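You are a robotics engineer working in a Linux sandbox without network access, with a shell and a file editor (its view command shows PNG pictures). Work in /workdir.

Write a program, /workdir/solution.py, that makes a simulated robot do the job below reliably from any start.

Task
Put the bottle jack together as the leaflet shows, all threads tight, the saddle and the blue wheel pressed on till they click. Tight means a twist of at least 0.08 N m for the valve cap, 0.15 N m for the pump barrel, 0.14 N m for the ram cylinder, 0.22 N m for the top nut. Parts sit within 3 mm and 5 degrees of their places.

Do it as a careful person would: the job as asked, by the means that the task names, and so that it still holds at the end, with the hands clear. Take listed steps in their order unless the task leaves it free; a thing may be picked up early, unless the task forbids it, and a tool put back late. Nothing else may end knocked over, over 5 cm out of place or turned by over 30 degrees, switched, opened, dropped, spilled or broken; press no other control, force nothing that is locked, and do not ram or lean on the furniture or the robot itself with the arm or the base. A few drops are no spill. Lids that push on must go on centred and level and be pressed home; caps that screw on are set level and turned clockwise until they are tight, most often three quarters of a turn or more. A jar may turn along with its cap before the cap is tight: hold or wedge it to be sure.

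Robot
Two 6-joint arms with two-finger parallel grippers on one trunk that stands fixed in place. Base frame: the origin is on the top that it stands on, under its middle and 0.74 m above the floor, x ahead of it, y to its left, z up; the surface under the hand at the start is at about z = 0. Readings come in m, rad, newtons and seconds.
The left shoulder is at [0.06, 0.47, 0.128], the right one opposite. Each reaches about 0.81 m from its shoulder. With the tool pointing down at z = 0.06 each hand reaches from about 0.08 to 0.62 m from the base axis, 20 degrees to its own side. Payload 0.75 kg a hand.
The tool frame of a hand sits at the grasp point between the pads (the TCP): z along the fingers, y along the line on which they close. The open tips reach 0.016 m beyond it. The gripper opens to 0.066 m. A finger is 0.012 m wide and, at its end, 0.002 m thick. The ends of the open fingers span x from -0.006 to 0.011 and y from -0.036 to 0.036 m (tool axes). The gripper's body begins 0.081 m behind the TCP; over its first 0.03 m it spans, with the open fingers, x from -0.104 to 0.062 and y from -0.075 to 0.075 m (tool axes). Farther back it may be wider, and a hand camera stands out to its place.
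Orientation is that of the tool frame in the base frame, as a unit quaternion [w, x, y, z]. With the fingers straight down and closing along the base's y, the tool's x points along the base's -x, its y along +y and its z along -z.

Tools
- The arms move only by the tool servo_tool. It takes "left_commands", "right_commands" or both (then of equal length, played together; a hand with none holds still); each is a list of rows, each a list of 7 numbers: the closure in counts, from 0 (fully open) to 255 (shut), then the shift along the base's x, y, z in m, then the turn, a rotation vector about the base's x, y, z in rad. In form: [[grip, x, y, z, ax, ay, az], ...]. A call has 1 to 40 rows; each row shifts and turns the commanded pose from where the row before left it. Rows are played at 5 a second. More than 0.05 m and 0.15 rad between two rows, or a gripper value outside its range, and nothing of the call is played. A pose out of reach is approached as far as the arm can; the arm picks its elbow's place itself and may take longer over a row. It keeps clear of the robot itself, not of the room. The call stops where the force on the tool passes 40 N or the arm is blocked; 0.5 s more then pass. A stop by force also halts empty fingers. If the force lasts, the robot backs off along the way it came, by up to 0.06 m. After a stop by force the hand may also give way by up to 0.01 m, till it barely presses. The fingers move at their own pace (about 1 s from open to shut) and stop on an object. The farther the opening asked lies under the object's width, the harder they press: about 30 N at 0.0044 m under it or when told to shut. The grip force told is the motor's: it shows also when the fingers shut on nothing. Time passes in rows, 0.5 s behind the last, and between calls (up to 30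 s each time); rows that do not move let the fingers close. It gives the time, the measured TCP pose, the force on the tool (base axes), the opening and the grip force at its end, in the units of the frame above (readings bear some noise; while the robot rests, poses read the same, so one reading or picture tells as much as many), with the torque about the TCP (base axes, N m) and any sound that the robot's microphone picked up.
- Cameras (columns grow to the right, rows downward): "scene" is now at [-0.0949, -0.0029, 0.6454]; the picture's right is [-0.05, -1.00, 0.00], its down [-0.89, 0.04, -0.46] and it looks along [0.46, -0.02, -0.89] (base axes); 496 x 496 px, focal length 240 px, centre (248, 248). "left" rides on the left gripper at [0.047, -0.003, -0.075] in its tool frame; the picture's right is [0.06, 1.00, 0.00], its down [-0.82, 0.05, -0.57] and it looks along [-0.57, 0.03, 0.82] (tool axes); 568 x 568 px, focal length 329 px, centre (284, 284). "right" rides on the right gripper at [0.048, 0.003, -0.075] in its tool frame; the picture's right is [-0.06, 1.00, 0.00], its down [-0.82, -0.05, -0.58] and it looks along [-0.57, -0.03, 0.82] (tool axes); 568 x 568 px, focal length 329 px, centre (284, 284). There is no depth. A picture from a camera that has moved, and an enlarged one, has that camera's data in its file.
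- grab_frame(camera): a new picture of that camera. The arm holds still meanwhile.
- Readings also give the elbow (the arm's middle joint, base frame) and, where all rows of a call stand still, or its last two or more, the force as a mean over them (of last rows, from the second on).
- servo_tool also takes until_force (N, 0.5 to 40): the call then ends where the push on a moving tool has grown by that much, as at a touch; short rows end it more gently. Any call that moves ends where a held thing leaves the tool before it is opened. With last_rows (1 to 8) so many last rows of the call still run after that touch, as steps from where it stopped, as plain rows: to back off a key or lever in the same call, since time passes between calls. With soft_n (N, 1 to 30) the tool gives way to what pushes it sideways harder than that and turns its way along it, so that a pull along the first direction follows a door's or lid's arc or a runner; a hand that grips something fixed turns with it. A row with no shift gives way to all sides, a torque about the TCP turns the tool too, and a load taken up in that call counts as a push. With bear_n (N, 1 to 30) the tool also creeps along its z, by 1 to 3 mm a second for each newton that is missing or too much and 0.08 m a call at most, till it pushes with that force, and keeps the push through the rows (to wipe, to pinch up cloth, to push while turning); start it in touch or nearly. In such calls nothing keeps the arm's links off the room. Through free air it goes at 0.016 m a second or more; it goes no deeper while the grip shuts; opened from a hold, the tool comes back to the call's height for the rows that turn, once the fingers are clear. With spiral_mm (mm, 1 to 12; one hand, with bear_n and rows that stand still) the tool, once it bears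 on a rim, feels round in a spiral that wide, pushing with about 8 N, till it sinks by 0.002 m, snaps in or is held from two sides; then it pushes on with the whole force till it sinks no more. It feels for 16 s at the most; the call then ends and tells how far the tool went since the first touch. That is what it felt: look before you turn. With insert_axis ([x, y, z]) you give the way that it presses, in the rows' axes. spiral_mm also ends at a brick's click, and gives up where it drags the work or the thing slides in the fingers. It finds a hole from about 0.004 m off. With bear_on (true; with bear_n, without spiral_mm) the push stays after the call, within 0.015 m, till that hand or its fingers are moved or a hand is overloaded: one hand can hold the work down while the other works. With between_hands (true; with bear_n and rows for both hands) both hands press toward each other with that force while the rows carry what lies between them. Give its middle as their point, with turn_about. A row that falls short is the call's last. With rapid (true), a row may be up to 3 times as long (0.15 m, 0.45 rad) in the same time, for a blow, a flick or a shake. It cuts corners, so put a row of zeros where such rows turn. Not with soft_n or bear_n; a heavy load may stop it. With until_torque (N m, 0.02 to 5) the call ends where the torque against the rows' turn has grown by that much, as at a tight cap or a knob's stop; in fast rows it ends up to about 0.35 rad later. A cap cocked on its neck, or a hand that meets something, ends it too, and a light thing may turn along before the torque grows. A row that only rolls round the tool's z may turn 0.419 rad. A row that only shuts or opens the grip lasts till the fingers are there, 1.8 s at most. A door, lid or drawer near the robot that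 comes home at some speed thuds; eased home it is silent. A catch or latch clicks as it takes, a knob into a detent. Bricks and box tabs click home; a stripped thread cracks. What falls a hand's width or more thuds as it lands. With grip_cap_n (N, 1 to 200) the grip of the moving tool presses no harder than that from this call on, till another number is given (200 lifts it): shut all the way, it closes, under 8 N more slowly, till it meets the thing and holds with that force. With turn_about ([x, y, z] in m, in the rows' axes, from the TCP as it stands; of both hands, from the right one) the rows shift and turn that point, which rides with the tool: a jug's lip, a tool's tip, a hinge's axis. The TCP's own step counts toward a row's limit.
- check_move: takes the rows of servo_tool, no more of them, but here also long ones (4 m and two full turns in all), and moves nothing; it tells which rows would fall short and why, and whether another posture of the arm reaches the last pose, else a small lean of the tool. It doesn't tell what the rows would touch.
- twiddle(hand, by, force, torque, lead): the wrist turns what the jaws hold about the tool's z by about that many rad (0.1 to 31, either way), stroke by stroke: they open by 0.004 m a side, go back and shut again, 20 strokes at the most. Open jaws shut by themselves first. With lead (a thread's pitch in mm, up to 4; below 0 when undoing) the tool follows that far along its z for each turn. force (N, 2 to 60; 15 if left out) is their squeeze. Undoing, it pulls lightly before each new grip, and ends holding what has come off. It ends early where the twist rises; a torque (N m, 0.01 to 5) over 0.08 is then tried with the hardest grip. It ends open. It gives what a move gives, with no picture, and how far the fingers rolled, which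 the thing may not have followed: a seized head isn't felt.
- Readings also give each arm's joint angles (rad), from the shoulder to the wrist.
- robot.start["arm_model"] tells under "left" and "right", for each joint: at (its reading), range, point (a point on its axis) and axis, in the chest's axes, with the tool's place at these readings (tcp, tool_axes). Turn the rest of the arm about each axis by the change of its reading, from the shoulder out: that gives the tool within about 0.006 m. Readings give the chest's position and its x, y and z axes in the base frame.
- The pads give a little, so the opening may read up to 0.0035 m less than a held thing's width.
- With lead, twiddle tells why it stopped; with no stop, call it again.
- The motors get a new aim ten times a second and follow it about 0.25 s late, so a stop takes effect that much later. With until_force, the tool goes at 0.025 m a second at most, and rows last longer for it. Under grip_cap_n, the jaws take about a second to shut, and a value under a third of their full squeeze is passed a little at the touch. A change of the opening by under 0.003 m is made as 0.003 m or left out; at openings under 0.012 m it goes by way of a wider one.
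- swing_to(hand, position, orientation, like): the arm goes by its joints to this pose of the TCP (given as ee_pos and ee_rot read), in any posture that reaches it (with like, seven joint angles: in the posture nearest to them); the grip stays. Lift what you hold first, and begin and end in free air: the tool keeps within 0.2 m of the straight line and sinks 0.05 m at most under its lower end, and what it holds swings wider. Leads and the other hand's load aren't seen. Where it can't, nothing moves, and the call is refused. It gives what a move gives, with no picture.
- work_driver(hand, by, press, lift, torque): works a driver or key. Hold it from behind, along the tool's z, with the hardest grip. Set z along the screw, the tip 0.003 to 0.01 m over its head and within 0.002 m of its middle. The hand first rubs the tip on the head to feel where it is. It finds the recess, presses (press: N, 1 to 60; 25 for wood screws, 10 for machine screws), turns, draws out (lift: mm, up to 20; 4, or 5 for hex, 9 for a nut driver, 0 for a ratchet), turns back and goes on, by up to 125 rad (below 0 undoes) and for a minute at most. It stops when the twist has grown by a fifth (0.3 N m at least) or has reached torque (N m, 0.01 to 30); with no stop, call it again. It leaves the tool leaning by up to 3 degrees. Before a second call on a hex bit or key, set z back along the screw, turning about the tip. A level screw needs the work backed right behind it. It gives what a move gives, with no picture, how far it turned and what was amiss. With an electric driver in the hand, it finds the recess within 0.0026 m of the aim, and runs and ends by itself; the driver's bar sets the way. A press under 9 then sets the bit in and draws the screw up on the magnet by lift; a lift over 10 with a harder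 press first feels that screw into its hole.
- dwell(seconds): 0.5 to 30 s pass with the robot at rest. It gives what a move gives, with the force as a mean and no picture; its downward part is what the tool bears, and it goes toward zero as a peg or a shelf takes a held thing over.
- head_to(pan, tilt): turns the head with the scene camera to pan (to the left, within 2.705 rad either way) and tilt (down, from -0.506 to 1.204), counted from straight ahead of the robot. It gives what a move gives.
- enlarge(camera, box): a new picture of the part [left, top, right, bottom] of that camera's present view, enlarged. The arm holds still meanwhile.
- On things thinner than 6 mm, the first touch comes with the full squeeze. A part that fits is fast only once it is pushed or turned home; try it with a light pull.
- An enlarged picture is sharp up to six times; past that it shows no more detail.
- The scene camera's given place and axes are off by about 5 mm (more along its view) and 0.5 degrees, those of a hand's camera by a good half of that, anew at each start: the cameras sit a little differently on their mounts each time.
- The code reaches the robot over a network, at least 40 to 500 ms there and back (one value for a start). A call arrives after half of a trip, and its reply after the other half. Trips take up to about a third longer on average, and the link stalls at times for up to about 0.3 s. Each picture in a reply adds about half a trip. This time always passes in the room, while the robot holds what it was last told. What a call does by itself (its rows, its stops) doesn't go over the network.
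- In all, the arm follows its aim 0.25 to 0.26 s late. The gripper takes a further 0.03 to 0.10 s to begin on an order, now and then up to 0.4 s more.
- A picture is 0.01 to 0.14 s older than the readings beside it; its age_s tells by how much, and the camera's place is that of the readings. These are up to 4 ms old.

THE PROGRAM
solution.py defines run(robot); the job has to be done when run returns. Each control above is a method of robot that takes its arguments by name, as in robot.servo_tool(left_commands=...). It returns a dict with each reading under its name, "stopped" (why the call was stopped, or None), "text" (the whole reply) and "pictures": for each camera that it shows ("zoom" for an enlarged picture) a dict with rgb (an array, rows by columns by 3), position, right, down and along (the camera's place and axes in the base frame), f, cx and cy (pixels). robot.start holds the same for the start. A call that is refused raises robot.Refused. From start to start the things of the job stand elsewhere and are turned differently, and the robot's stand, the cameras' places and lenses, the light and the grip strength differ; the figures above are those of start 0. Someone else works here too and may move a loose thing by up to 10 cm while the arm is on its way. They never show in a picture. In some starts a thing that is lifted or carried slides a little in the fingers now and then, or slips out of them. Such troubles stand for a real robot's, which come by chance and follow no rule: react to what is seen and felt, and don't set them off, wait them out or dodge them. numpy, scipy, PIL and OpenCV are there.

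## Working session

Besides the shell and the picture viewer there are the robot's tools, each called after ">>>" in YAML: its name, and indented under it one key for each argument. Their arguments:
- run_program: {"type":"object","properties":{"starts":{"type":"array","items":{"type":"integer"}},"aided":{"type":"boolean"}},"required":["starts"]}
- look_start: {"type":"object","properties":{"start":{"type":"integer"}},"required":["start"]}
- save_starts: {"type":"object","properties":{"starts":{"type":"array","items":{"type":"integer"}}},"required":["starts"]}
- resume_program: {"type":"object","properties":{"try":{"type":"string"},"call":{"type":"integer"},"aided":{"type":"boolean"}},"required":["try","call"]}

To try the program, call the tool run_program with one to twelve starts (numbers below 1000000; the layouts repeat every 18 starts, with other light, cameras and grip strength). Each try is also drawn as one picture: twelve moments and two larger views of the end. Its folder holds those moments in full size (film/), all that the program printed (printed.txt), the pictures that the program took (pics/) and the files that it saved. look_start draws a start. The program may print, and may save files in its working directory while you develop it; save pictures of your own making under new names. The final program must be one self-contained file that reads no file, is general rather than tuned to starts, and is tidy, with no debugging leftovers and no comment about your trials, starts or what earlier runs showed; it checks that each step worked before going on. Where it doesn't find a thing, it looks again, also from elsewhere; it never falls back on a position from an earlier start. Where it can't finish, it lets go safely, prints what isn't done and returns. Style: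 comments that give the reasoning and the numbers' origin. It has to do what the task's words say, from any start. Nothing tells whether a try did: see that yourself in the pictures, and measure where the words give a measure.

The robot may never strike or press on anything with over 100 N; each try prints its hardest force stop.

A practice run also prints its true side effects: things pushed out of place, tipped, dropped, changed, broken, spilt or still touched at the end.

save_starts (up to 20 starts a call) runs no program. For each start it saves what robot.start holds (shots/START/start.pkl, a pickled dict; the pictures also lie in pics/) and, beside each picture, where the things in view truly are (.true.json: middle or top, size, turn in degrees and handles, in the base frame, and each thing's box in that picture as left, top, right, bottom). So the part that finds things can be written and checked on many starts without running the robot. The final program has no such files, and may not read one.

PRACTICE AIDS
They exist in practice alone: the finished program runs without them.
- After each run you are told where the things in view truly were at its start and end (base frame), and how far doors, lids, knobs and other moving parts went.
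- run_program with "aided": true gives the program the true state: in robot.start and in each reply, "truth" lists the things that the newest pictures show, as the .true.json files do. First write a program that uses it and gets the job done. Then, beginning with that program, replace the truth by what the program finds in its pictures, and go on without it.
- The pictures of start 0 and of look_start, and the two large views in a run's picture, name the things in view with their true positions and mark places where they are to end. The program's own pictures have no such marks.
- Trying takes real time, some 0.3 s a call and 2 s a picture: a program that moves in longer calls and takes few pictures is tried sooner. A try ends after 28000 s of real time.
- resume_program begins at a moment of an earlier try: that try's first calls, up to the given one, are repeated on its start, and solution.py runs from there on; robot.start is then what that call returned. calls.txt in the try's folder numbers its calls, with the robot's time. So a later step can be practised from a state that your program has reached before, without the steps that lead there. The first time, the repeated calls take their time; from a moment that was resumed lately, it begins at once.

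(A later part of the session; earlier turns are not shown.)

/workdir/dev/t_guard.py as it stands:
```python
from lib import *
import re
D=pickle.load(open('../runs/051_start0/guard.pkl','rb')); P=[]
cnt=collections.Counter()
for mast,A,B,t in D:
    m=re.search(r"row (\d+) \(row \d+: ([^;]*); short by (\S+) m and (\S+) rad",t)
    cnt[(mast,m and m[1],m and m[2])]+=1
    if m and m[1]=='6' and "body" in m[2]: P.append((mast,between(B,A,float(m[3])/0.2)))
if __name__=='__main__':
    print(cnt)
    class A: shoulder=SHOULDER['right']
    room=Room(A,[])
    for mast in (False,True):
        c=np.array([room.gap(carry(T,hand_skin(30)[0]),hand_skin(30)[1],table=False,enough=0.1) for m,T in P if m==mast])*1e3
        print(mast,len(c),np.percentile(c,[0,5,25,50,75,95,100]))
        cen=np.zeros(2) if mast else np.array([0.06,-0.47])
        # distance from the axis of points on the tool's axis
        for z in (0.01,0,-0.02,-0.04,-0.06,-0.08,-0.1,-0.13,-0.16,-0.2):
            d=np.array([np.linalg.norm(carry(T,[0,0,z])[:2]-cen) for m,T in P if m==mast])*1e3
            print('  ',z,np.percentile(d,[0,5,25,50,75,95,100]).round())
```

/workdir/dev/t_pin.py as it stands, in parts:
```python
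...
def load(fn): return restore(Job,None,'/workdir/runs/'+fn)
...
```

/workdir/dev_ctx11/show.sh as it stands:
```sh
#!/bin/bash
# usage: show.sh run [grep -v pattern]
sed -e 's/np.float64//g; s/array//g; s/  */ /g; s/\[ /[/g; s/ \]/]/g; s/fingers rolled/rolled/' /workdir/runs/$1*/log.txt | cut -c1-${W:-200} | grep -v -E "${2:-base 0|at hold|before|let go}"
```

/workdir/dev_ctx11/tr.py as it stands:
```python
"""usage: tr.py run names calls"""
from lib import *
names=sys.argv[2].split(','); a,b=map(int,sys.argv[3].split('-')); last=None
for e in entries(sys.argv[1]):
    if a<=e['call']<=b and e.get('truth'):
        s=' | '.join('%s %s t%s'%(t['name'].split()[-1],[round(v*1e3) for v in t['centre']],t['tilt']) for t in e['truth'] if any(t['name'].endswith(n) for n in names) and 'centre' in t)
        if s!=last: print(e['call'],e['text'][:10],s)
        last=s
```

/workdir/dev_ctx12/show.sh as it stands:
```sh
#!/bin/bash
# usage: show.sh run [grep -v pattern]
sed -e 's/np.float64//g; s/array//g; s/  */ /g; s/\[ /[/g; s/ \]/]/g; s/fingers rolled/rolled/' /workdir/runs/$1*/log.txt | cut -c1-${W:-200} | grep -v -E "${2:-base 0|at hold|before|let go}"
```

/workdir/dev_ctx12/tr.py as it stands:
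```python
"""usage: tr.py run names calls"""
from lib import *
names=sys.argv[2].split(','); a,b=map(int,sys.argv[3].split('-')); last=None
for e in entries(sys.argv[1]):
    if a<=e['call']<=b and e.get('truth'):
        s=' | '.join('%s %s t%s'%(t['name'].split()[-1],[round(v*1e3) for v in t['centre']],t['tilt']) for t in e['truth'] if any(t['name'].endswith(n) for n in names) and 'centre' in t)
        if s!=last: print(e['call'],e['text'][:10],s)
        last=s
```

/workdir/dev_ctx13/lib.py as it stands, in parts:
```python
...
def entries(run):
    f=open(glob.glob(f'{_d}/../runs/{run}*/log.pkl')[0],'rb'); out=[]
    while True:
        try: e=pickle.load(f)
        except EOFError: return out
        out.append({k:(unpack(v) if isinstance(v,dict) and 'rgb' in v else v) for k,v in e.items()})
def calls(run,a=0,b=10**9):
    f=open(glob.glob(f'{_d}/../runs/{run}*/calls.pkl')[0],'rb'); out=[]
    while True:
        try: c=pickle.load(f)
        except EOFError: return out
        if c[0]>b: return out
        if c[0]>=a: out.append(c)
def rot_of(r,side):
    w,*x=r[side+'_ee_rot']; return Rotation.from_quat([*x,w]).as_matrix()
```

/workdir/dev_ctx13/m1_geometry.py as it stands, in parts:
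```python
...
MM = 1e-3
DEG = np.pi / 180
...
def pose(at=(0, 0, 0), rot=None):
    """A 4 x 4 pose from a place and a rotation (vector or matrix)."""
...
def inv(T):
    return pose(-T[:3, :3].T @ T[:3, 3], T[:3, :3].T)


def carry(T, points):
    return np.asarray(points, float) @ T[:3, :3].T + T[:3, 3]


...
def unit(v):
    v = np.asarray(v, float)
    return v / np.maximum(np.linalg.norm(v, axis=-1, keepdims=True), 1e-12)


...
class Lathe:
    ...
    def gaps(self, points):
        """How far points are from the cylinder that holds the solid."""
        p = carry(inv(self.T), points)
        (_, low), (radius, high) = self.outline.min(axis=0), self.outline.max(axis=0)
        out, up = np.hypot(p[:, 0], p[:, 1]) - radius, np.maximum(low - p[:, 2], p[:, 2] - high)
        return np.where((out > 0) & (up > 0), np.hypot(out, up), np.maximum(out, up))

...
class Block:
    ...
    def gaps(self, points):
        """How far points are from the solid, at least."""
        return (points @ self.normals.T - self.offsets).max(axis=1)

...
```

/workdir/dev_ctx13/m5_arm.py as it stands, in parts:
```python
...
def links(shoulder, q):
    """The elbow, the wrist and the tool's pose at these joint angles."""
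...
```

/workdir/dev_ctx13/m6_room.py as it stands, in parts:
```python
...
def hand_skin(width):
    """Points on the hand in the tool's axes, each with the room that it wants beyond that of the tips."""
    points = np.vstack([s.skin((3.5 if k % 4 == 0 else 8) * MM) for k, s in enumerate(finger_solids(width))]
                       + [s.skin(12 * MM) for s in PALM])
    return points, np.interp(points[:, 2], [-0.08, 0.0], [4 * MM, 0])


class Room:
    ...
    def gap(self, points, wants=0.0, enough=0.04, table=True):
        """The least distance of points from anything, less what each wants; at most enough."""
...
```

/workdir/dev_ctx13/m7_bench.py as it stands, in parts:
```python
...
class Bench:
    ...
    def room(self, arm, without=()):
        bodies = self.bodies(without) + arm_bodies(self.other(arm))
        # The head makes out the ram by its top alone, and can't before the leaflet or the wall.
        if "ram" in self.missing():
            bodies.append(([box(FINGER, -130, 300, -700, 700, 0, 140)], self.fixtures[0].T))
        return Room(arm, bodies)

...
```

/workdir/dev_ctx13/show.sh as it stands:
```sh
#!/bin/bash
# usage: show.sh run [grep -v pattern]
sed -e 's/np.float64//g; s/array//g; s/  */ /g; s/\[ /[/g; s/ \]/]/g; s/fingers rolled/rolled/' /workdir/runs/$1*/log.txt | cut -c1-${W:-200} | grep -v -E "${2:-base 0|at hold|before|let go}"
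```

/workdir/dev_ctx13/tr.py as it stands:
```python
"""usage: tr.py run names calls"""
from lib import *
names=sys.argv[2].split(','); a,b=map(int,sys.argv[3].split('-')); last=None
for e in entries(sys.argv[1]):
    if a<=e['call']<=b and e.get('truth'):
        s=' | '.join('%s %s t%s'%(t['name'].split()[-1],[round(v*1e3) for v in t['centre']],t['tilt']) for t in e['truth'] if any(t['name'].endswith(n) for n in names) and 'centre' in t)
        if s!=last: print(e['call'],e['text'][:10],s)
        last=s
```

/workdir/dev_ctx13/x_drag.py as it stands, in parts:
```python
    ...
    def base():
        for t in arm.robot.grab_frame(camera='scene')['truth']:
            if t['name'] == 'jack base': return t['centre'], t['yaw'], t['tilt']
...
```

```bash
cd /workdir/dev && cat > /tmp/t.py <<'E'
from t_guard import *
Ts=np.array([T for m,T in P if not m])
def model(x,Ts,K):
    c=x[:2]; z0,z1=x[2:4]; S=x[4:].reshape(K,4)
    pts=np.einsum('nij,kj->nki',Ts[:,:3,:3],S[:,:3]*MM)+Ts[:,None,:3,3]
    pts=pts*1e3
    d=np.sqrt((pts[...,0]-c[0])**2+(pts[...,1]-c[1])**2+(pts[...,2]-np.clip(pts[...,2],z0,z1))**2)-S[:,3]
    return d.min(1),d.argmin(1)
rng=np.random.default_rng(0)
for K in (2,3,4,6):
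    best=None
    for it in range(25):
        x0=np.r_[60,-470,rng.uniform(0,60),rng.uniform(100,200),np.c_[rng.normal(size=(K,2))*40,rng.uniform(-130,0,K),np.full(K,110)].ravel()]
        r=least_squares(lambda x:np.r_[model(x,Ts,K)[0],(x-x0)*0.01],x0,loss='soft_l1',f_scale=2,max_nfev=60)
        if best is None or r.cost<best.cost: best=r
    d,k=model(best.x,Ts,K)
    print(K,best.cost,np.percentile(d,[0,2,10,50,90,98,100]).round(1),best.x[:4].round()); print(np.c_[best.x[4:].reshape(K,4).round(),np.bincount(k,minlength=K)])
E
OMP_NUM_THREADS=1 python3 - < /tmp/t.py
```

```text
2 2236.6996751329266 [-15.2 -12.5  -8.2   0.    8.8  16.   45.2] [  59. -475.   35.  155.]
[[ -3. -37. -34. 143. 142.]
 [  1.  37. -30. 142. 136.]]
3 1637.7967995121135 [-12.  -10.6  -7.4  -0.    6.3  12.2  47. ] [  58. -476.   46.   42.]
[[  1.  33.  -5. 134.  56.]
 [  0.  38. -69. 157.  80.]
 [ -2. -38. -31. 146. 142.]]
4 1611.665127664422 [-13.4 -10.9  -7.3  -0.    6.3  12.1  47.1] [  58. -476.   13.   41.]
[[ -2. -38. -31. 146. 142.]
 [  8.  42. -61. 147.  50.]
 [  1.  35.  -6. 134.  61.]
 [-15.  47. -72. 144.  25.]]
6 1405.8981072495926 [-13.2  -9.8  -6.1   0.1   5.7   9.7  46.9] [  58. -476.   15.   47.]
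[[ -1. -38. -12. 136.  59.]
 [  0.  38. -69. 156.  83.]
 [-19. -54. -52. 133.  51.]
 [  1.  34.  -6. 134.  57.]
 [ 19.  24. -48. 119.   0.]
 [ 23. -58. -79. 134.  28.]]
```

```bash
cd /workdir/dev && cat > /tmp/t.py <<'E'
from t_guard import *
Ts=np.array([T for m,T in P if not m])
# hand as points with radii against a box
def model(x,Ts,K):
    lo=np.array([-200,-700,-100.]); hi=np.array([x[0],x[1],x[2]]); lo[0]=x[3]; S=x[4:].reshape(K,4)
    pts=(np.einsum('nij,kj->nki',Ts[:,:3,:3],S[:,:3]*MM)+Ts[:,None,:3,3])*1e3
    d=np.linalg.norm(pts-np.clip(pts,lo,hi),axis=2)-S[:,3]
    return d.min(1),d.argmin(1)
rng=np.random.default_rng(0)
for K in (2,4,6):
    best=None
    for it in range(25):
        x0=np.r_[140,-390,rng.uniform(20,200),-20,np.c_[rng.normal(size=(K,2))*40,rng.uniform(-130,0,K),np.full(K,30)].ravel()]
        r=least_squares(lambda x:np.r_[model(x,Ts,K)[0],(x-x0)*0.01],x0,loss='soft_l1',f_scale=2,max_nfev=60)
        if best is None or r.cost<best.cost: best=r
    d,k=model(best.x,Ts,K)
    print(K,best.cost,np.percentile(d,[0,2,10,50,90,98,100]).round(1),best.x[:4].round()); print(np.c_[best.x[4:].reshape(K,4).round(),np.bincount(k,minlength=K)])
th=np.arctan2(Ts[:,1,3]+0.47,Ts[:,0,3]-0.06)/DEG; r=np.hypot(Ts[:,1,3]+0.47,Ts[:,0,3]-0.06)*1e3
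for a in range(0,130,10):
    s=(th>=a)&(th<a+10); print(a,s.sum(),np.percentile(r[s],[0,50,100]).round() if s.any() else '')
E
OMP_NUM_THREADS=1 python3 - < /tmp/t.py
```

```text
2 0.8595338037488505 [-0. -0. -0. -0. -0. -0.  0.] [ 212. -309.   95.  -49.]
[[ -0.  40. -35.   0.  76.]
 [  6. -27. -37.   0. 202.]]
4 0.6623364399316429 [-0. -0. -0. -0. -0. -0.  0.] [ 185. -330.  154.  -35.]
[[-18.  41. -13.   0.  55.]
 [-52. -32. -64.   0.  71.]
 [102.  36. -31.   0. 109.]
 [  3. -65. -14.   0.  43.]]
6 0.609912232348834 [-0. -0. -0. -0. -0.  0.  0.] [ 180. -344.   93.  -51.]
[[  71.  -15.   -3.    0.  106.]
 [  -5.   47.    6.    0.   25.]
 [ -14.  -59.  -15.    0.   77.]
 [ -40.   68. -120.   24.    2.]
 [  69.  -22. -115.   19.    1.]
 [ -23.   44.  -41.    0.   67.]]
0 17 [128. 157. 171.]
10 24 [129. 156. 177.]
20 28 [127. 155. 184.]
30 25 [130. 170. 185.]
40 23 [122. 153. 183.]
50 22 [123. 152. 183.]
60 25 [126. 157. 177.]
70 17 [122. 146. 166.]
80 24 [118. 147. 176.]
90 20 [122. 152. 181.]
100 19 [121. 150. 186.]
110 17 [133. 158. 187.]
120 17 [122. 164. 191.]
```

```bash
cd /workdir/dev && cat > /tmp/t.py <<'E'
from t_guard import *
Ts=np.array([T for m,T in P if not m])
r=np.hypot(Ts[:,1,3]+0.47,Ts[:,0,3]-0.06)*1e3
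print(sorted(collections.Counter(r.round().astype(int).tolist()).items()))
rows=[]
for T,ri in zip(Ts,r):
    u=unit(np.r_[np.array([0.06,-0.47])-T[:2,3],0]); v=T[:3,:3].T@u
    rows.append((np.arctan2(abs(v[1]),v[0])/DEG,np.arcsin(v[2])/DEG,np.arccos(-T[2,2])/DEG,T[2,3]*1e3,ri))
rows=np.array(rows)
for lo,hi in ((-50,-15),(-15,-5),(-5,5),(5,15),(15,50)):
    s=rows[(rows[:,1]>=lo)&(rows[:,1]<hi)]; s=s[np.argsort(s[:,0])]
    print('pointing at pedestal by',lo,hi); print(' '.join('%d:%d'%(a,e) for a,b,c,d,e in s))
E
OMP_NUM_THREADS=1 python3 - < /tmp/t.py
```

```text
[(118, 1), (120, 2), (121, 1), (122, 5), (123, 1), (124, 3), (125, 1), (126, 2), (127, 3), (128, 2), (129, 2), (130, 4), (131, 2), (132, 3), (133, 3), (134, 1), (135, 1), (136, 6), (137, 2), (138, 3), (139, 9), (140, 4), (141, 3), (142, 6), (143, 8), (144, 3), (145, 5), (146, 8), (147, 3), (148, 6), (149, 3), (150, 3), (151, 12), (152, 5), (153, 6), (154, 8), (155, 3), (156, 4), (157, 10), (158, 8), (159, 2), (160, 8), (161, 3), (162, 6), (163, 3), (164, 5), (165, 5), (166, 7), (167, 4), (168, 3), (169, 4), (170, 6), (171, 6), (172, 3), (173, 4), (174, 10), (175, 6), (176, 3), (177, 3), (178, 3), (179, 2), (180, 2), (181, 4), (183, 3), (184, 2), (185, 2), (186, 1), (187, 1), (191, 2)]
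pointing at pedestal by -50 -15
40:185 124:177
pointing at pedestal by -15 -5
4:167 8:131 9:138 12:149 13:144 24:162 24:154 27:161 33:153 37:163 39:157 42:174 48:177 72:174 77:183 91:182 92:178 94:173 110:185 111:183 114:186 125:181 126:180 129:175 137:174 140:165 150:166 154:156 160:153 165:153 168:147 173:145
pointing at pedestal by -5 5
1:139 2:125 2:127 3:138 3:142 5:127 6:136 8:126 9:136 10:138 10:136 12:129 13:135 14:140 14:142 17:190 18:142 19:156 20:145 21:133 21:131 24:141 28:164 29:143 30:146 32:156 32:158 35:153 42:156 43:176 44:161 45:165 48:152 48:169 48:168 49:163 49:174 53:170 53:167 54:166 55:170 58:173 60:168 63:184 63:183 67:159 68:180 74:178 75:174 77:178 77:174 80:174 81:171 82:174 85:170 86:173 87:170 87:170 87:172 87:175 89:179 91:182 94:166 96:169 99:175 100:179 103:180 110:180 111:176 116:165 119:175 119:175 119:180 120:176 122:158 127:159 128:172 129:174 129:152 129:171 131:151 131:175 134:171 135:166 135:164 135:177 136:152 137:161 137:165 138:157 142:157 147:163 148:153 149:157 149:155 150:153 150:157 151:141 153:146 155:143 156:142 156:150 160:145 162:138 164:147 168:139 177:123 177:138
pointing at pedestal by 5 15
0:127 0:127 4:117 9:131 12:124 12:128 14:132 19:137 20:139 24:138 26:149 28:144 29:143 36:166 37:135 44:161 45:152 45:151 55:162 55:160 59:152 61:165 63:156 68:161 72:166 73:161 78:164 79:173 80:170 86:157 88:154 90:165 90:164 92:164 92:158 93:173 93:159 94:159 98:159 99:164 101:162 101:159 102:162 103:170 106:157 108:171 108:169 110:170 114:169 117:167 119:156 124:158 130:150 131:150 132:160 137:142 138:142 140:151 149:142 151:144 155:151 156:142 159:146 170:121 173:142
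pointing at pedestal by 15 50
0:121 0:123 5:125 5:119 6:124 9:130 9:127 10:132 15:130 22:139 22:129 23:132 23:131 28:140 32:149 33:143 34:139 36:142 38:132 39:135 45:146 46:148 47:149 48:147 49:143 49:152 54:151 54:157 55:145 57:141 58:160 59:146 74:158 76:152 77:158 79:156 79:147 92:151 93:154 94:148 96:154 97:155 101:157 104:153 106:156 113:154 115:150 119:151 119:160 121:151 129:151 130:148 131:146 133:148 134:137 137:145 138:148 140:136 140:145 140:148 141:141 143:190 145:137 151:135 157:122 160:136 165:120 167:130 173:122 175:121 178:119
```

```bash
cd /workdir/dev && cat > /tmp/t.py <<'E'
from t_guard import *
Ts=np.array([T for m,T in P if not m])
def model(x,Ts,K):
    z0,z1=x[:2]; S=x[2:].reshape(K,3)
    S=np.array([[0,s*y,z,r] for y,z,r in S for s in (1,-1)])
    pts=(np.einsum('nij,kj->nki',Ts[:,:3,:3],S[:,:3]*MM)+Ts[:,None,:3,3])*1e3
    d=np.sqrt((pts[...,0]-60)**2+(pts[...,1]+470)**2+(pts[...,2]-np.clip(pts[...,2],z0,z1))**2)-S[:,3]
    return d.min(1),d.argmin(1)//2
rng=np.random.default_rng(0)
for K in (1,2,3):
    best=None
    for it in range(15):
        x0=np.r_[rng.uniform(0,60),rng.uniform(60,200),np.c_[rng.uniform(0,60,K),rng.uniform(-130,0,K),np.full(K,130)].ravel()]
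        def f(x):
            d=model(x,Ts,K)[0]; return np.r_[np.clip(d-10,-25,25)**3/100,(x-x0)*0.01]
        r=least_squares(f,x0,loss='soft_l1',f_scale=20,max_nfev=100)
        if best is None or r.cost<best.cost: best=r
    d,k=model(best.x,Ts,K)
    print(K,best.cost,np.percentile(d,[0,2,10,50,90,98,100]).round(1),best.x[:2].round()); print(np.c_[best.x[2:].reshape(K,3).round(),np.bincount(k,minlength=K)])
    C=[c for c in calls('050_start124',1813,1824)]
    T2=np.array([pose(c[3]['right_ee_pos'],rot_of(c[3],'right')) for c in C[::5]]); print('124',model(best.x,T2,K)[0])
E
OMP_NUM_THREADS=1 python3 - < /tmp/t.py; grep -l "robot's body" ../runs/04[0-9]*/replies.txt ../runs/050*/replies.txt | head -20
```

```text
1 11083.820771469509 [-4.3 -1.6  1.6 10.1 18.1 23.1 56.2] [ 2. 21.]
[[ 36. -31. 137. 278.]]
124 [11.75 10.85 10.3 ]
2 7861.682628950837 [-2.9  0.1  3.3 10.  16.8 20.3 58.1] [26. 26.]
[[ 36.  -5. 120. 101.]
 [ 36. -59. 145. 177.]]
124 [ 0.79 -0.04 -0.61]
3 7241.859275759637 [-1.5  0.1  3.4 11.  16.6 20.6 59.4] [ 1. 33.]
[[   0. -203.  224.    3.]
 [  35.    5.  113.   70.]
 [  39.  -48.  138.  205.]]
124 [-4.85 -5.61 -6.19]
../runs/044_start85/replies.txt
../runs/050_start124/replies.txt
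```

```bash
cd /workdir/dev && cat > /tmp/t.py <<'E'
from lib import *
for run in sorted(glob.glob('../runs/050_*')+glob.glob('../runs/044_*')):
    E=entries(run.split('/')[-1]); last={}; out=[]; step=0
    for e in E:
        if e['text'].startswith('saved') : continue
        for t in e.get('truth') or []:
            if t['name']=='jack base':
                p=np.array([*t['centre'][:2],t['yaw']*DEG*0.1])
                if 'b' in last and np.linalg.norm(p-last['b'])>0.008: out.append('%d:%s(%d,%d,%d)'%(e['call'],e['text'][:9],*((p-last['b'])*[1e3,1e3,10/DEG])))
                last['b']=p
    print(run[-12:],' '.join(out))
E
OMP_NUM_THREADS=1 python3 - < /tmp/t.py;  W=170 ./show.sh 050_start108 "zzzz" | grep -B12 -A6 "TROUBLE" | grep -v "advance\|trim\|stroke\|press"
```

```text
/044_start73 1985:base 0.25(-7,-2,3)
/044_start75 
/044_start76 137:refind va(2,51,0)
/044_start77 98:refind va(30,75,2)
/044_start79 119:refind va(2,78,-16)
/044_start80 
/044_start83 99:refind va(4,52,1)
/044_start84 151:refind va(46,147,45) 481:base 0.16(1,7,-4) 539:base 0.60(24,1,0)
/044_start85 100:base 0.63(-10,42,-44) 131:refind va(-1,-2,-12)
/044_start86 
/044_start87 195:refind va(-126,48,0)
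/044_start88 110:refind va(-120,23,-105)
050_start108 98:refind va(-1,101,0) 974:base 0.28(5,-4,0)
050_start110 153:refind va(-105,54,0)
050_start111 
050_start112 141:refind va(2,56,1)
050_start113 98:refind va(1,79,0)
050_start116 
050_start117 184:refind va(-208,129,-28)
050_start120 144:refind va(46,147,45)
050_start121 100:base 0.65(-15,39,-42) 129:refind va(-2,0,-14) 1940:stock [](9,8,4) 2038:stock [](16,8,8) 2079:base 0.20(21,22,15) 2180:stock [](15,18,12) 2260:base 0.16(7,30,16)
050_start122 
050_start123 196:refind va(-127,21,0)
050_start124 108:refind va(-124,21,-105)
[974] base 0.281 [-0.37 1.81 -0.25 0.48 -0.14 -1.11]
[977] base 0.312 [0.95 2.07 0.11 0. -0.02 -1.07]
[980] base 0.279 [-0.98 0.75 -3.01 0.13 -0.06 -0.72]
[980] TROUBLE the base is not where it was
[980] saved trouble980 wall 1911 cpu 97 clock 1312
[980] let go [198.82 31.28 106.64] [0.3 -0.03 1.65]
[992] refresh True []
[992] stock []
[995] measure base 0.648 [-8.65 2.53 -0.7 0.09 0.48 -0.99]
[995] saved placed wall 1939 cpu 105 clock 1332
--
[1815] base 0.634 [0.08 -0.31 -0.93 0.15 -0.16 0.01]
[1822] bear left 15.3 side [-0.67 -0.55 0.] tilt [-0.22 0.31 0.19] F [-0.04 -0.34 4.96] w 15.5 
[1823] spiral left 3.9 side [-1.07 -1.25 0.] tilt [-0.4 0.37 0.33] F [-0.66 0.73 6.38] w 15.5 the left tool went since the first touch: [-0.0003, -0.0006, -0.0114] | stop
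[1824] bear left 4.1 side [-1.58 -2.54 0.] tilt [-0.79 0.58 0.11] F [-1.58 1.31 5.53] w 15.5 
[1825] spiral left -1.1 side [-10.75 1.33 -0.] tilt [-1.68 0.87 0.76] F [-3.46 1.44 8.38] w 15.5 the left tool went since the first touch: [-0.0087, 0.0048, -0.0053]
[1826] bear left -1.4 side [-10.67 1.63 -0.] tilt [-1.51 0.7 0.92] F [-3.6 -3.6 5.25] w 15.5 
[1826] TROUBLE the lever does not go in
[1826] saved trouble1826 wall 3905 cpu 188 clock 2520
[1831] travel left True 1 111
[1841] refresh True []
[1841] stock []
[1841] travel left True 1 76
[1844] load lever True 15.500 ((-0.03), ([0.08, -0.03, -0.02, 0.06, 0.01, -0.14])) ((0.4), ([0.07, -0.08, 0.65, 0.26, 25.92, 0.31]))
```

```bash
cd /workdir/dev && W=175 ./show.sh 050_start113 "zzzz" | grep -B22 -A1 "TROUBLE" | grep -v "stroke\|press\|saved\|base 0" | sed 's/tilt \[[^]]*\]//' | cut -c1-150; python3 tr.py 050_start113 "spring,ram" 1000-1900 | tail -32
```

```text
[1045] gripped 21.600 [-0.36 1.26 0.97 -4.15 0.53 -4.03]
[1048] travel right True 1 37
[1051] load ram False 21.600 ((0.39), ([-0.33, 0.16, -0.6 , 0.03, 0.05, 0.02])) ((0.44), ([-0. , 0.11, -1.42, 0.16, 0.04, 0.09]))
[1052] advance left 141.8 side [1.85 -0.57 0.]  F [-0.9 -2.1 -3.6] w 21.6 
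[1053] advance left 134.6 side [0.69 -0.3 0.]  F [-0.4 0.4 -1.] w 21.6 
[1054] advance left 130.1 side [0.43 -0.71 0.]  F [0.4 5.5 -0.3] w 21.6 
[1055] advance left 123.5 side [0.22 -0.4 0.]  F [0.7 8.8 -0.2] w 21.6 
[1057] load ram False 21.600 ((0.48), ([0.12, -0.01, -0.38, 0.02, -0. , 0.01])) ((0.46), ([0.35, -0.05, -0.83, 0.1 , 0. , 0.06]))
[1058] advance left 114.0 side [0.58 -0.72 0.]  F [1.7 10.3 0.4] w 21.6 
[1059] trim left 110.5 side [0.79 -1.46 0.]  F [1.7 11.7 -1.] w 21.6 
[1060] trim left 110.7 side [0.59 -1.67 0.]  F [0. 3.4 -6.1] w 21.6 
[1061] trim left 112.9 side [-0.83 -1.9 0.]  F [-0.1 0.9 -6.7] w 21.6 
[1062] trim left 114.9 side [-0.16 1.36 0.]  F [0.5 4.6 -3.2] w 21.6 
[1063] advance left 114.7 side [0.53 2.49 0.]  F [1. 9.3 0.8] w 21.6 
[1064] advance left 114.7 side [-0.43 0.62 0.]  F [-1.5 -1.4 -3.1] w 21.6 
[1065] bear left 114.6 side [0.4 2.39 0.]  F [0.06 4.25 3.32] w 21.4 
[1066] spiral left 113.7 side [1.59 4.33 0.]  F [-0.83 0.02 7.25] w 21.2 the right tool went since the first touch: [-0.0003, 0.0005, -0.0012]
[1067] bear left 113.7 side [2.31 5.68 0.]  F [-0.96 -5.08 4.17] w 21.2 
[1068] spiral left 112.8 side [4.72 10.46 0.]  F [-0.06 0.04 7.5] w 21.2 the right tool went since the first touch: [0.0012, 0.003, -0.0011]
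[1069] bear left 112.4 side [1.55 6.22 0.]  F [0.49 -3.1 4.21] w 21.2 
[1069] TROUBLE the ram does not go in
--
[1510] advance left 19.6 side [1.05 0.09 0.]  F [1.2 0.7 2.9] w 21.2 
[1511] advance left 15.3 side [-0.04 0.08 0.]  F [0.2 -1.7 0.7] w 21.2 
[1513] load spring False 21.200 ((0.38), ([-0.03, -0.05, 0.15, 0.07, -0.08, 0.02])) ((0.38), ([-0.3 , -0.06, 0.94, 0.15, -0.36, 0.04]))
[1514] advance left 8.4 side [0.23 -1.1 0.]  F [3.2 11.1 3.8] w 21.2 
[1515] advance left 8.5 side [0.75 0.05 0.]  F [1. 3. 4.8] w 21.2 
[1516] advance left 8.1 side [0.71 -0.4 0.]  F [-1.3 -9.7 2.] w 21.2 
[1517] trim left 7.7 side [1.18 -1.02 0.]  F [-1.3 -6.4 0.5] w 21.2 
[1518] trim left 7.8 side [2.48 1.03 0.]  F [2. 8.1 6.5] w 21.2 
[1519] trim left 7.9 side [1.56 -0.28 0.]  F [1.7 9.4 6.9] w 21.2 
[1520] trim left 8.0 side [1.27 -0.9 0.]  F [-1.3 -6.5 0.9] w 21.2 
[1521] advance left 8.7 side [1.99 1.31 0.]  F [0.2 -2. 4.9] w 21.2 
[1522] bear left 7.8 side [1.45 -0.39 0.]  F [-0.94 -6.5 4.28] w 21.2 
[1523] bear left 7.9 side [1.41 -0.27 0.]  F [-0.77 -5.96 4.65] w 21.2 
[1524] circle left 8.2 side [2.18 0.7 0.]  F [1. 4.7 12.7] w 21.2 
[1525] bear left 7.9 side [1.36 -0.31 0.]  F [0.38 -0.53 4.75] w 21.2 
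[1526] circle left 8.1 side [2.61 1.51 0.]  F [2. 6.7 10.7] w 21.2 
[1527] bear left 7.7 side [2.29 0.3 0.]  F [1.12 2.42 5.69] w 21.2 
[1528] circle left 7.8 side [3.2 1.26 0.]  F [2.4 7.4 12.2] w 21.2 
[1529] bear left 7.7 side [2.68 0.5 0.]  F [1.37 3.59 5.74] w 21.2 
[1530] circle left 7.7 side [3.61 1.41 0.]  F [2.1 7.1 11.2] w 21.2 
[1531] bear left 7.2 side [2.58 -0.06 0.]  F [0.98 2.47 5.16] w 21.2 
[1531] TROUBLE the spring does not go in
--
[1551] advance left 25.1 side [1.11 0.28 0.]  F [1.1 3.8 1.6] w 21.2 
[1552] advance left 19.8 side [1.19 0.77 0.]  F [1.8 7.1 1.1] w 21.2 
[1553] advance left 13.0 side [0.72 -1.44 0.]  F [0.1 0.5 0.] w 21.2 
[1555] load spring True 21.200 ((0.44), ([-0.07, 0.05, 0.14, 0.04, -0.06, 0.01])) ((0.44), ([-0.22, 0.04, 0.59, 0.12, -0.29, 0.03]))
[1556] advance left 9.7 side [0.77 -1.46 0.]  F [0.6 6.9 1.6] w 21.2 
[1557] advance left 7.2 side [1.09 -0.39 0.]  F [1.8 5.7 5.6] w 21.2 
[1558] trim left 7.0 side [1.62 0.31 0.]  F [1.1 0.7 1.1] w 21.2 
[1559] trim left 7.0 side [1.62 0.31 0.]  F [1.2 6. 4.9] w 21.2 
[1560] trim left 6.9 side [0.89 -0.6 0.]  F [2. 4. 2.9] w 21.2 
[1561] trim left 7.0 side [0.79 -0.6 0.]  F [-0.3 -4. -0.8] w 21.2 
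[1562] advance left 7.2 side [1.61 0.24 0.]  F [0.5 4.5 6.4] w 21.2 
[1563] bear left 6.9 side [1.67 -0.18 0.]  F [0.77 0.87 5.2] w 21.2 
[1564] circle left 6.3 side [2.28 0.14 0.]  F [2.2 5.8 11.6] w 21.2 
[1565] bear left 6.3 side [1.79 -0.78 0.]  F [0.69 -0.87 5.01] w 21.2 
[1566] circle left 6.2 side [2.77 0.55 0.]  F [2.1 7.4 10.2] w 21.2 
[1567] bear left 6.0 side [2.1 -0.68 0.]  F [1.07 1.61 5.09] w 21.2 
[1568] circle left 6.1 side [3.12 0.43 0.]  F [2.1 7.6 11.3] w 21.2 
[1569] bear left 6.0 side [2.98 0.24 0.]  F [0.72 0.21 4.67] w 21.2 
[1570] circle left 6.0 side [3.32 0.53 0.]  F [1.8 8. 10.7] w 21.2 
[1571] bear left 5.8 side [2.45 -0.46 0.]  F [1.35 3.41 5.43] w 21.2 
[1571] TROUBLE the spring does not go in
1033 base 0.569 spring [120, -236, 10] t0 | ram [423, -257, 73] t0
1051 load ram F spring [120, -236, 10] t0 | ram [188, 41, 239] t1
1057 load ram F spring [120, -236, 10] t0 | ram [185, 44, 215] t1
1082 stock [] spring [120, -236, 10] t0 | ram [256, -477, 236] t1
1085 load ram T spring [120, -236, 10] t0 | ram [201, -348, 114] t2
1100 refind ram spring [120, -236, 10] t0 | ram [198, -347, 73] t0
1112 load ram F spring [120, -236, 10] t0 | ram [193, 40, 223] t2
1115 load ram F spring [120, -236, 10] t0 | ram [186, 43, 216] t1
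1140 base 0.635 spring [120, -236, 10] t0 | ram [185, 43, 91] t0
1401 base 0.497 spring [120, -236, 10] t0 | ram [185, 44, 91] t0
1454 base 0.552 spring [120, -236, 10] t0 | ram [184, 46, 91] t0
1507 load sprin spring [115, 107, 100] t1 | ram [184, 46, 91] t0
1513 load sprin spring [112, 104, 81] t1 | ram [184, 46, 91] t0
1543 stock [] spring [248, -471, 286] t17
1550 load sprin spring [114, 102, 90] t1
1555 load sprin spring [114, 101, 78] t1
1584 stock [] spring [248, -467, 290] t17
1587 load sprin spring [250, -135, 48] t1
1605 refind spr spring [252, -124, 10] t0
1617 load sprin spring [118, 100, 123] t3 | ram [184, 46, 91] t0
1624 load sprin spring [112, 104, 81] t0 | ram [184, 46, 91] t0
1638 base 0.617 spring [113, 103, 66] t0 | ram [184, 46, 91] t0
1641 refind plu spring [113, 103, 66] t0
1734 load lever spring [113, 103, 66] t0 | ram [184, 46, 91] t0
1792 refind pin spring [113, 103, 66] t0
1826 base 0.529 spring [113, 103, 66] t0 | ram [184, 46, 91] t0
1863 refind han spring [113, 103, 66] t0
1879 load handl spring [113, 103, 66] t0 | ram [184, 46, 91] t0
1899 base 0.545 spring [115, 98, 67] t0 | ram [187, 42, 91] t0
```

```bash
cd /workdir/dev && grep "plan spring" ../runs/050_start*/log.txt | sed 's/Hold(station=//; s/, aside.*//; s/..\/runs\/050_//' | cut -c1-170; python3 v.py 050_start113 1513b,1555b,1624b 420; cat > /tmp/t.py <<'E'
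from t_pin import *
job=load('050_start113/state_trouble1531.pkl'); arm=[a for a in job.arms.values() if a.load][0]
print(arm.side,arm.q,arm.T)
pts,w=hand_skin(21); W=carry(arm.T,pts); room=job.room(arm)
res=[]
for s,back in room.solids:
    g=s.gaps(carry(back,W)); k=g.argmin(); res.append((g[k]*1e3,pts[k]*1e3,carry(inv(job.base.T),W[k])*1e3))
for r in sorted(res,key=lambda r:r[0])[:4]: print(r)
el,wr,_=links(arm.shoulder,arm.q); print(room.gap(np.linspace(el,wr,8),0.045,0.2),el,wr)
E
OMP_NUM_THREADS=1 python3 - < /tmp/t.py
```

```text
start108/log.txt:[1677] plan spring 0.718 right tilts [15, 15] to [145.78  87.52  56.  ] cam [0.68 0.68] hold 14.5, lean=-0.2617993877991494
start110/log.txt:[1457] plan spring 0.292 right tilts [15, 15] to [298.22   5.79  56.  ] cam [-0.84  0.48] hold 14.5, lean=0.2617993877991494
start111/log.txt:[1431] plan spring 0.278 right tilts [15, 15] to [278.72  -1.25  56.  ] cam [-0.93 -0.25] hold 14.5, lean=0.2617993877991494
start112/log.txt:[1566] plan spring 0.503 right tilts [15, 15] to [330.73   2.42  56.  ] cam [-0.93 -0.25] hold 14.5, lean=0.2617993877991494
start113/log.txt:[1488] plan spring 1.002 right tilts [15, 15] to [106.25 102.68  56.  ] cam [ 0.97 -0.  ] hold 14.5, lean=0.2617993877991494
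start113/log.txt:[1602] plan spring 0.659 left tilts [15, 15] to [108.29 101.97  56.  ] cam [ 0.84 -0.48] hold 14.5, lean=-0.2617993877991494
start116/log.txt:[1608] plan spring 1.179 left tilts [38, 38] to [287.12 154.06  56.  ] cam [0.69 0.4 ] hold 14.5, lean=-0.6544984694978736
start117/log.txt:[1507] plan spring 0.262 right tilts [15, 15] to [267.82  -8.72  56.  ] cam [-0.93  0.25] hold 14.5, lean=0.2617993877991494
start120/log.txt:[1859] plan spring 0.280 right tilts [15, 15] to [214.95 -41.63  56.  ] cam [ 0.93 -0.25] hold 14.5, lean=-0.2617993877991494
start121/log.txt:[1721] plan spring 0.435 left tilts [15, 15] to [341.68  71.83  56.  ] cam [-0.84  0.48] hold 14.5, lean=0.2617993877991494
start122/log.txt:[1474] plan spring 0.302 right tilts [15, 15] to [236.75  27.22  56.  ] cam [-0.84  0.48] hold 14.5, lean=0.2617993877991494
start123/log.txt:[1724] plan spring 0.268 left tilts [15, 15] to [318.23 181.39  56.  ] cam [0.93 0.25] hold 14.5, lean=-0.2617993877991494
start124/log.txt:[1659] plan spring 0.272 right tilts [15, 15] to [287.39 -22.46  56.  ] cam [-0.93 -0.25] hold 14.5, lean=0.2617993877991494
right [1.4  0.75 0.9  0.25 1.37 2.03] [[-0.76  0.62 -0.21  0.11]
 [ 0.6   0.78  0.16  0.1 ]
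 [ 0.26 -0.   -0.97  0.09]
 [ 0.    0.    0.    1.  ]]
(np.float64(4.660543298421222), array([-14.94,  17.13, -21.26]), array([ 38.26, -18.58, 103.85]))
(np.float64(4.78231251663179), array([-15.96, -14.44, -24.18]), array([ 36.69,  12.99, 106.48]))
(np.float64(9.90993474832598), array([ -1.7, -10.5,  16.6]), array([61.09,  9.02, 70.84]))
(np.float64(10.428821685298347), array([ -35.,    0., -100.]), array([ -1.58,  -1.43, 174.66]))
0.04654771428496084 [ 0.1  -0.23  0.3 ] [0.15 0.07 0.28]
```

View /tmp/a.png

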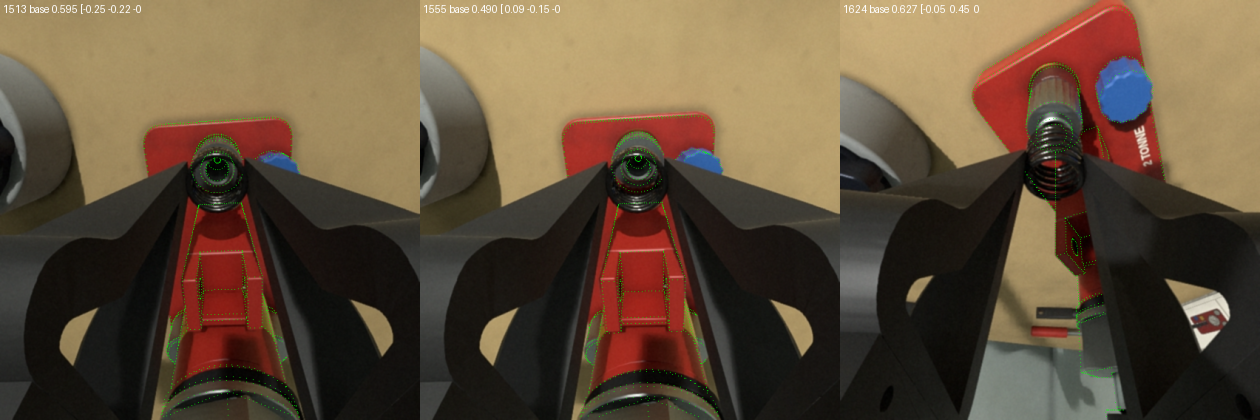

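```bash
cd /workdir/dev && cat > /tmp/t.py <<'E'
from t_pin import *
job=load('050_start113/state_trouble1531.pkl'); arm=[a for a in job.arms.values() if a.load][0]
H=inv(arm.T)@job.base.T
for p in [(-11,0,170.5),(-43,0,170.5),(-27,16,170.5),(0,0,140),(33.6,14.4,101.7),(33.6,9.1,101.7),(33.6,-14.4,101.7),(33.6,-9.1,101.7),(10.4,9.1,101.7)]: print(p,carry(H,np.array(p)*MM)*1e3)
print(arm.width)
E
OMP_NUM_THREADS=1 python3 - < /tmp/t.py; grep -n "def gaps" -A14 m1_geometry.py | head -50
```

```text
(-11, 0, 170.5) [-45.19  -1.37 -98.45]
(-43, 0, 170.5) [ -76.08   -1.2  -106.81]
(-27, 16, 170.5) [ -60.73  -17.28 -102.6 ]
(0, 0, 140) [-42.54  -1.34 -66.13]
(33.6, 14.4, 101.7) [-20.2  -15.81 -20.36]
(33.6, 9.1, 101.7) [-20.17 -10.51 -20.37]
(33.6, -14.4, 101.7) [-20.03  12.98 -20.4 ]
(33.6, -9.1, 101.7) [-20.06   7.68 -20.4 ]
(10.4, 9.1, 101.7) [-42.56 -10.39 -26.43]
0.0212
164:    def gaps(self, points):
165-        """How far points are from the cylinder that holds the solid."""
166-        p = carry(inv(self.T), points)
167-        (_, low), (radius, high) = self.outline.min(axis=0), self.outline.max(axis=0)
168-        out, up = np.hypot(p[:, 0], p[:, 1]) - radius, np.maximum(low - p[:, 2], p[:, 2] - high)
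169-        return np.where((out > 0) & (up > 0), np.hypot(out, up), np.maximum(out, up))
170-
171-    def skin(self, spacing):
172-        """Points all over that cylinder's wall."""
173-        (_, low), (radius, high) = self.outline.min(axis=0), self.outline.max(axis=0)
174-        angles = np.linspace(0, 2 * np.pi, max(8, int(2 * np.pi * radius / spacing)), endpoint=False)
175-        return carry(self.T, [(radius * np.cos(a), radius * np.sin(a), z) for a in angles
176-                              for z in np.linspace(low, high, int((high - low) / spacing) + 2)])
177-
178-
--
214:    def gaps(self, points):
215-        """How far points are from the solid, at least."""
216-        return (points @ self.normals.T - self.offsets).max(axis=1)
217-
218-    def skin(self, spacing):
219-        """Points all over its walls."""
220-        lower, upper = np.split(self.corners, 2)
221-        points = []
222-        for share in np.linspace(0, 1, int(np.linalg.norm(upper - lower, axis=1).max() / spacing) + 2):
223-            ring = lower + share * (upper - lower)
224-            points += [np.linspace(a, b, int(np.linalg.norm(b - a) / spacing) + 1, endpoint=False)
225-                       for a, b in zip(ring, np.roll(ring, -1, axis=0))]
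226-        return np.vstack(points)
227-
228-
```

```bash
cd /workdir/dev; wc -l m[0-9]*.py; ls; cat mk.sh
```

```text
   259 m1_geometry.py
   144 m2_parts.py
   135 m3_vision.py
   229 m4_find.py
   224 m5_arm.py
   134 m6_room.py
   385 m7_bench.py
   402 m8_plan.py
   830 m9_job.py
  2742 total
ax.py
ba.py
basefit.pkl
basefit.py
basefit2.py
basefit3.pkl
basefit3.py
build.sh
cal.pkl
cl.py
cq.py
devhead.py
dims.txt
ed.py
fing.py
fing2.py
jt.py
kin.py
kin2.py
landed.py
layouts.pkl
lib.py
m1_geometry.py
m2_parts.py
m3_vision.py
m4_find.py
m5_arm.py
m6_room.py
m7_bench.py
m8_plan.py
m9_job.py
mk.sh
show.sh
snaps.py
strokes.py
t_cal.py
t_cal2.py
t_cal3.py
t_cal4.py
t_dims.py
t_fake.py
t_find.py
t_fric.py
t_guard.py
t_heavy.py
t_hue.py
t_hyst.py
t_load.py
t_pin.py
t_plan.py
t_rests.py
t_room.py
t_seal.py
t_site.py
t_slide.py
t_step.py
t_sv.py
t_sv2.py
t_sv3.py
t_sv4.py
t_sv5.py
t_why.py
tr.py
v.py
x_c.py
x_close.py
x_common.py
x_drag.py
x_guard.py
x_hook.py
x_probe.py
x_raw.py
x_ring.py
x_ring2.py
x_step.py
x_steps.py
x_sv.py
x_test.py
zs.py
#!/bin/bash
# usage: mk.sh fresh|statefile [python run on job before work]  -> dev solution
cd /workdir/dev
if [ "$1" = fresh ]; then init="pass"; else init="job = restore(Job, job.robot, '/workdir/runs/$1')"; fi
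cat > x_steps.py <<F


def begin(job):
    $init
    ${2:-pass}
    return job
F
./build.sh x_steps.py
```

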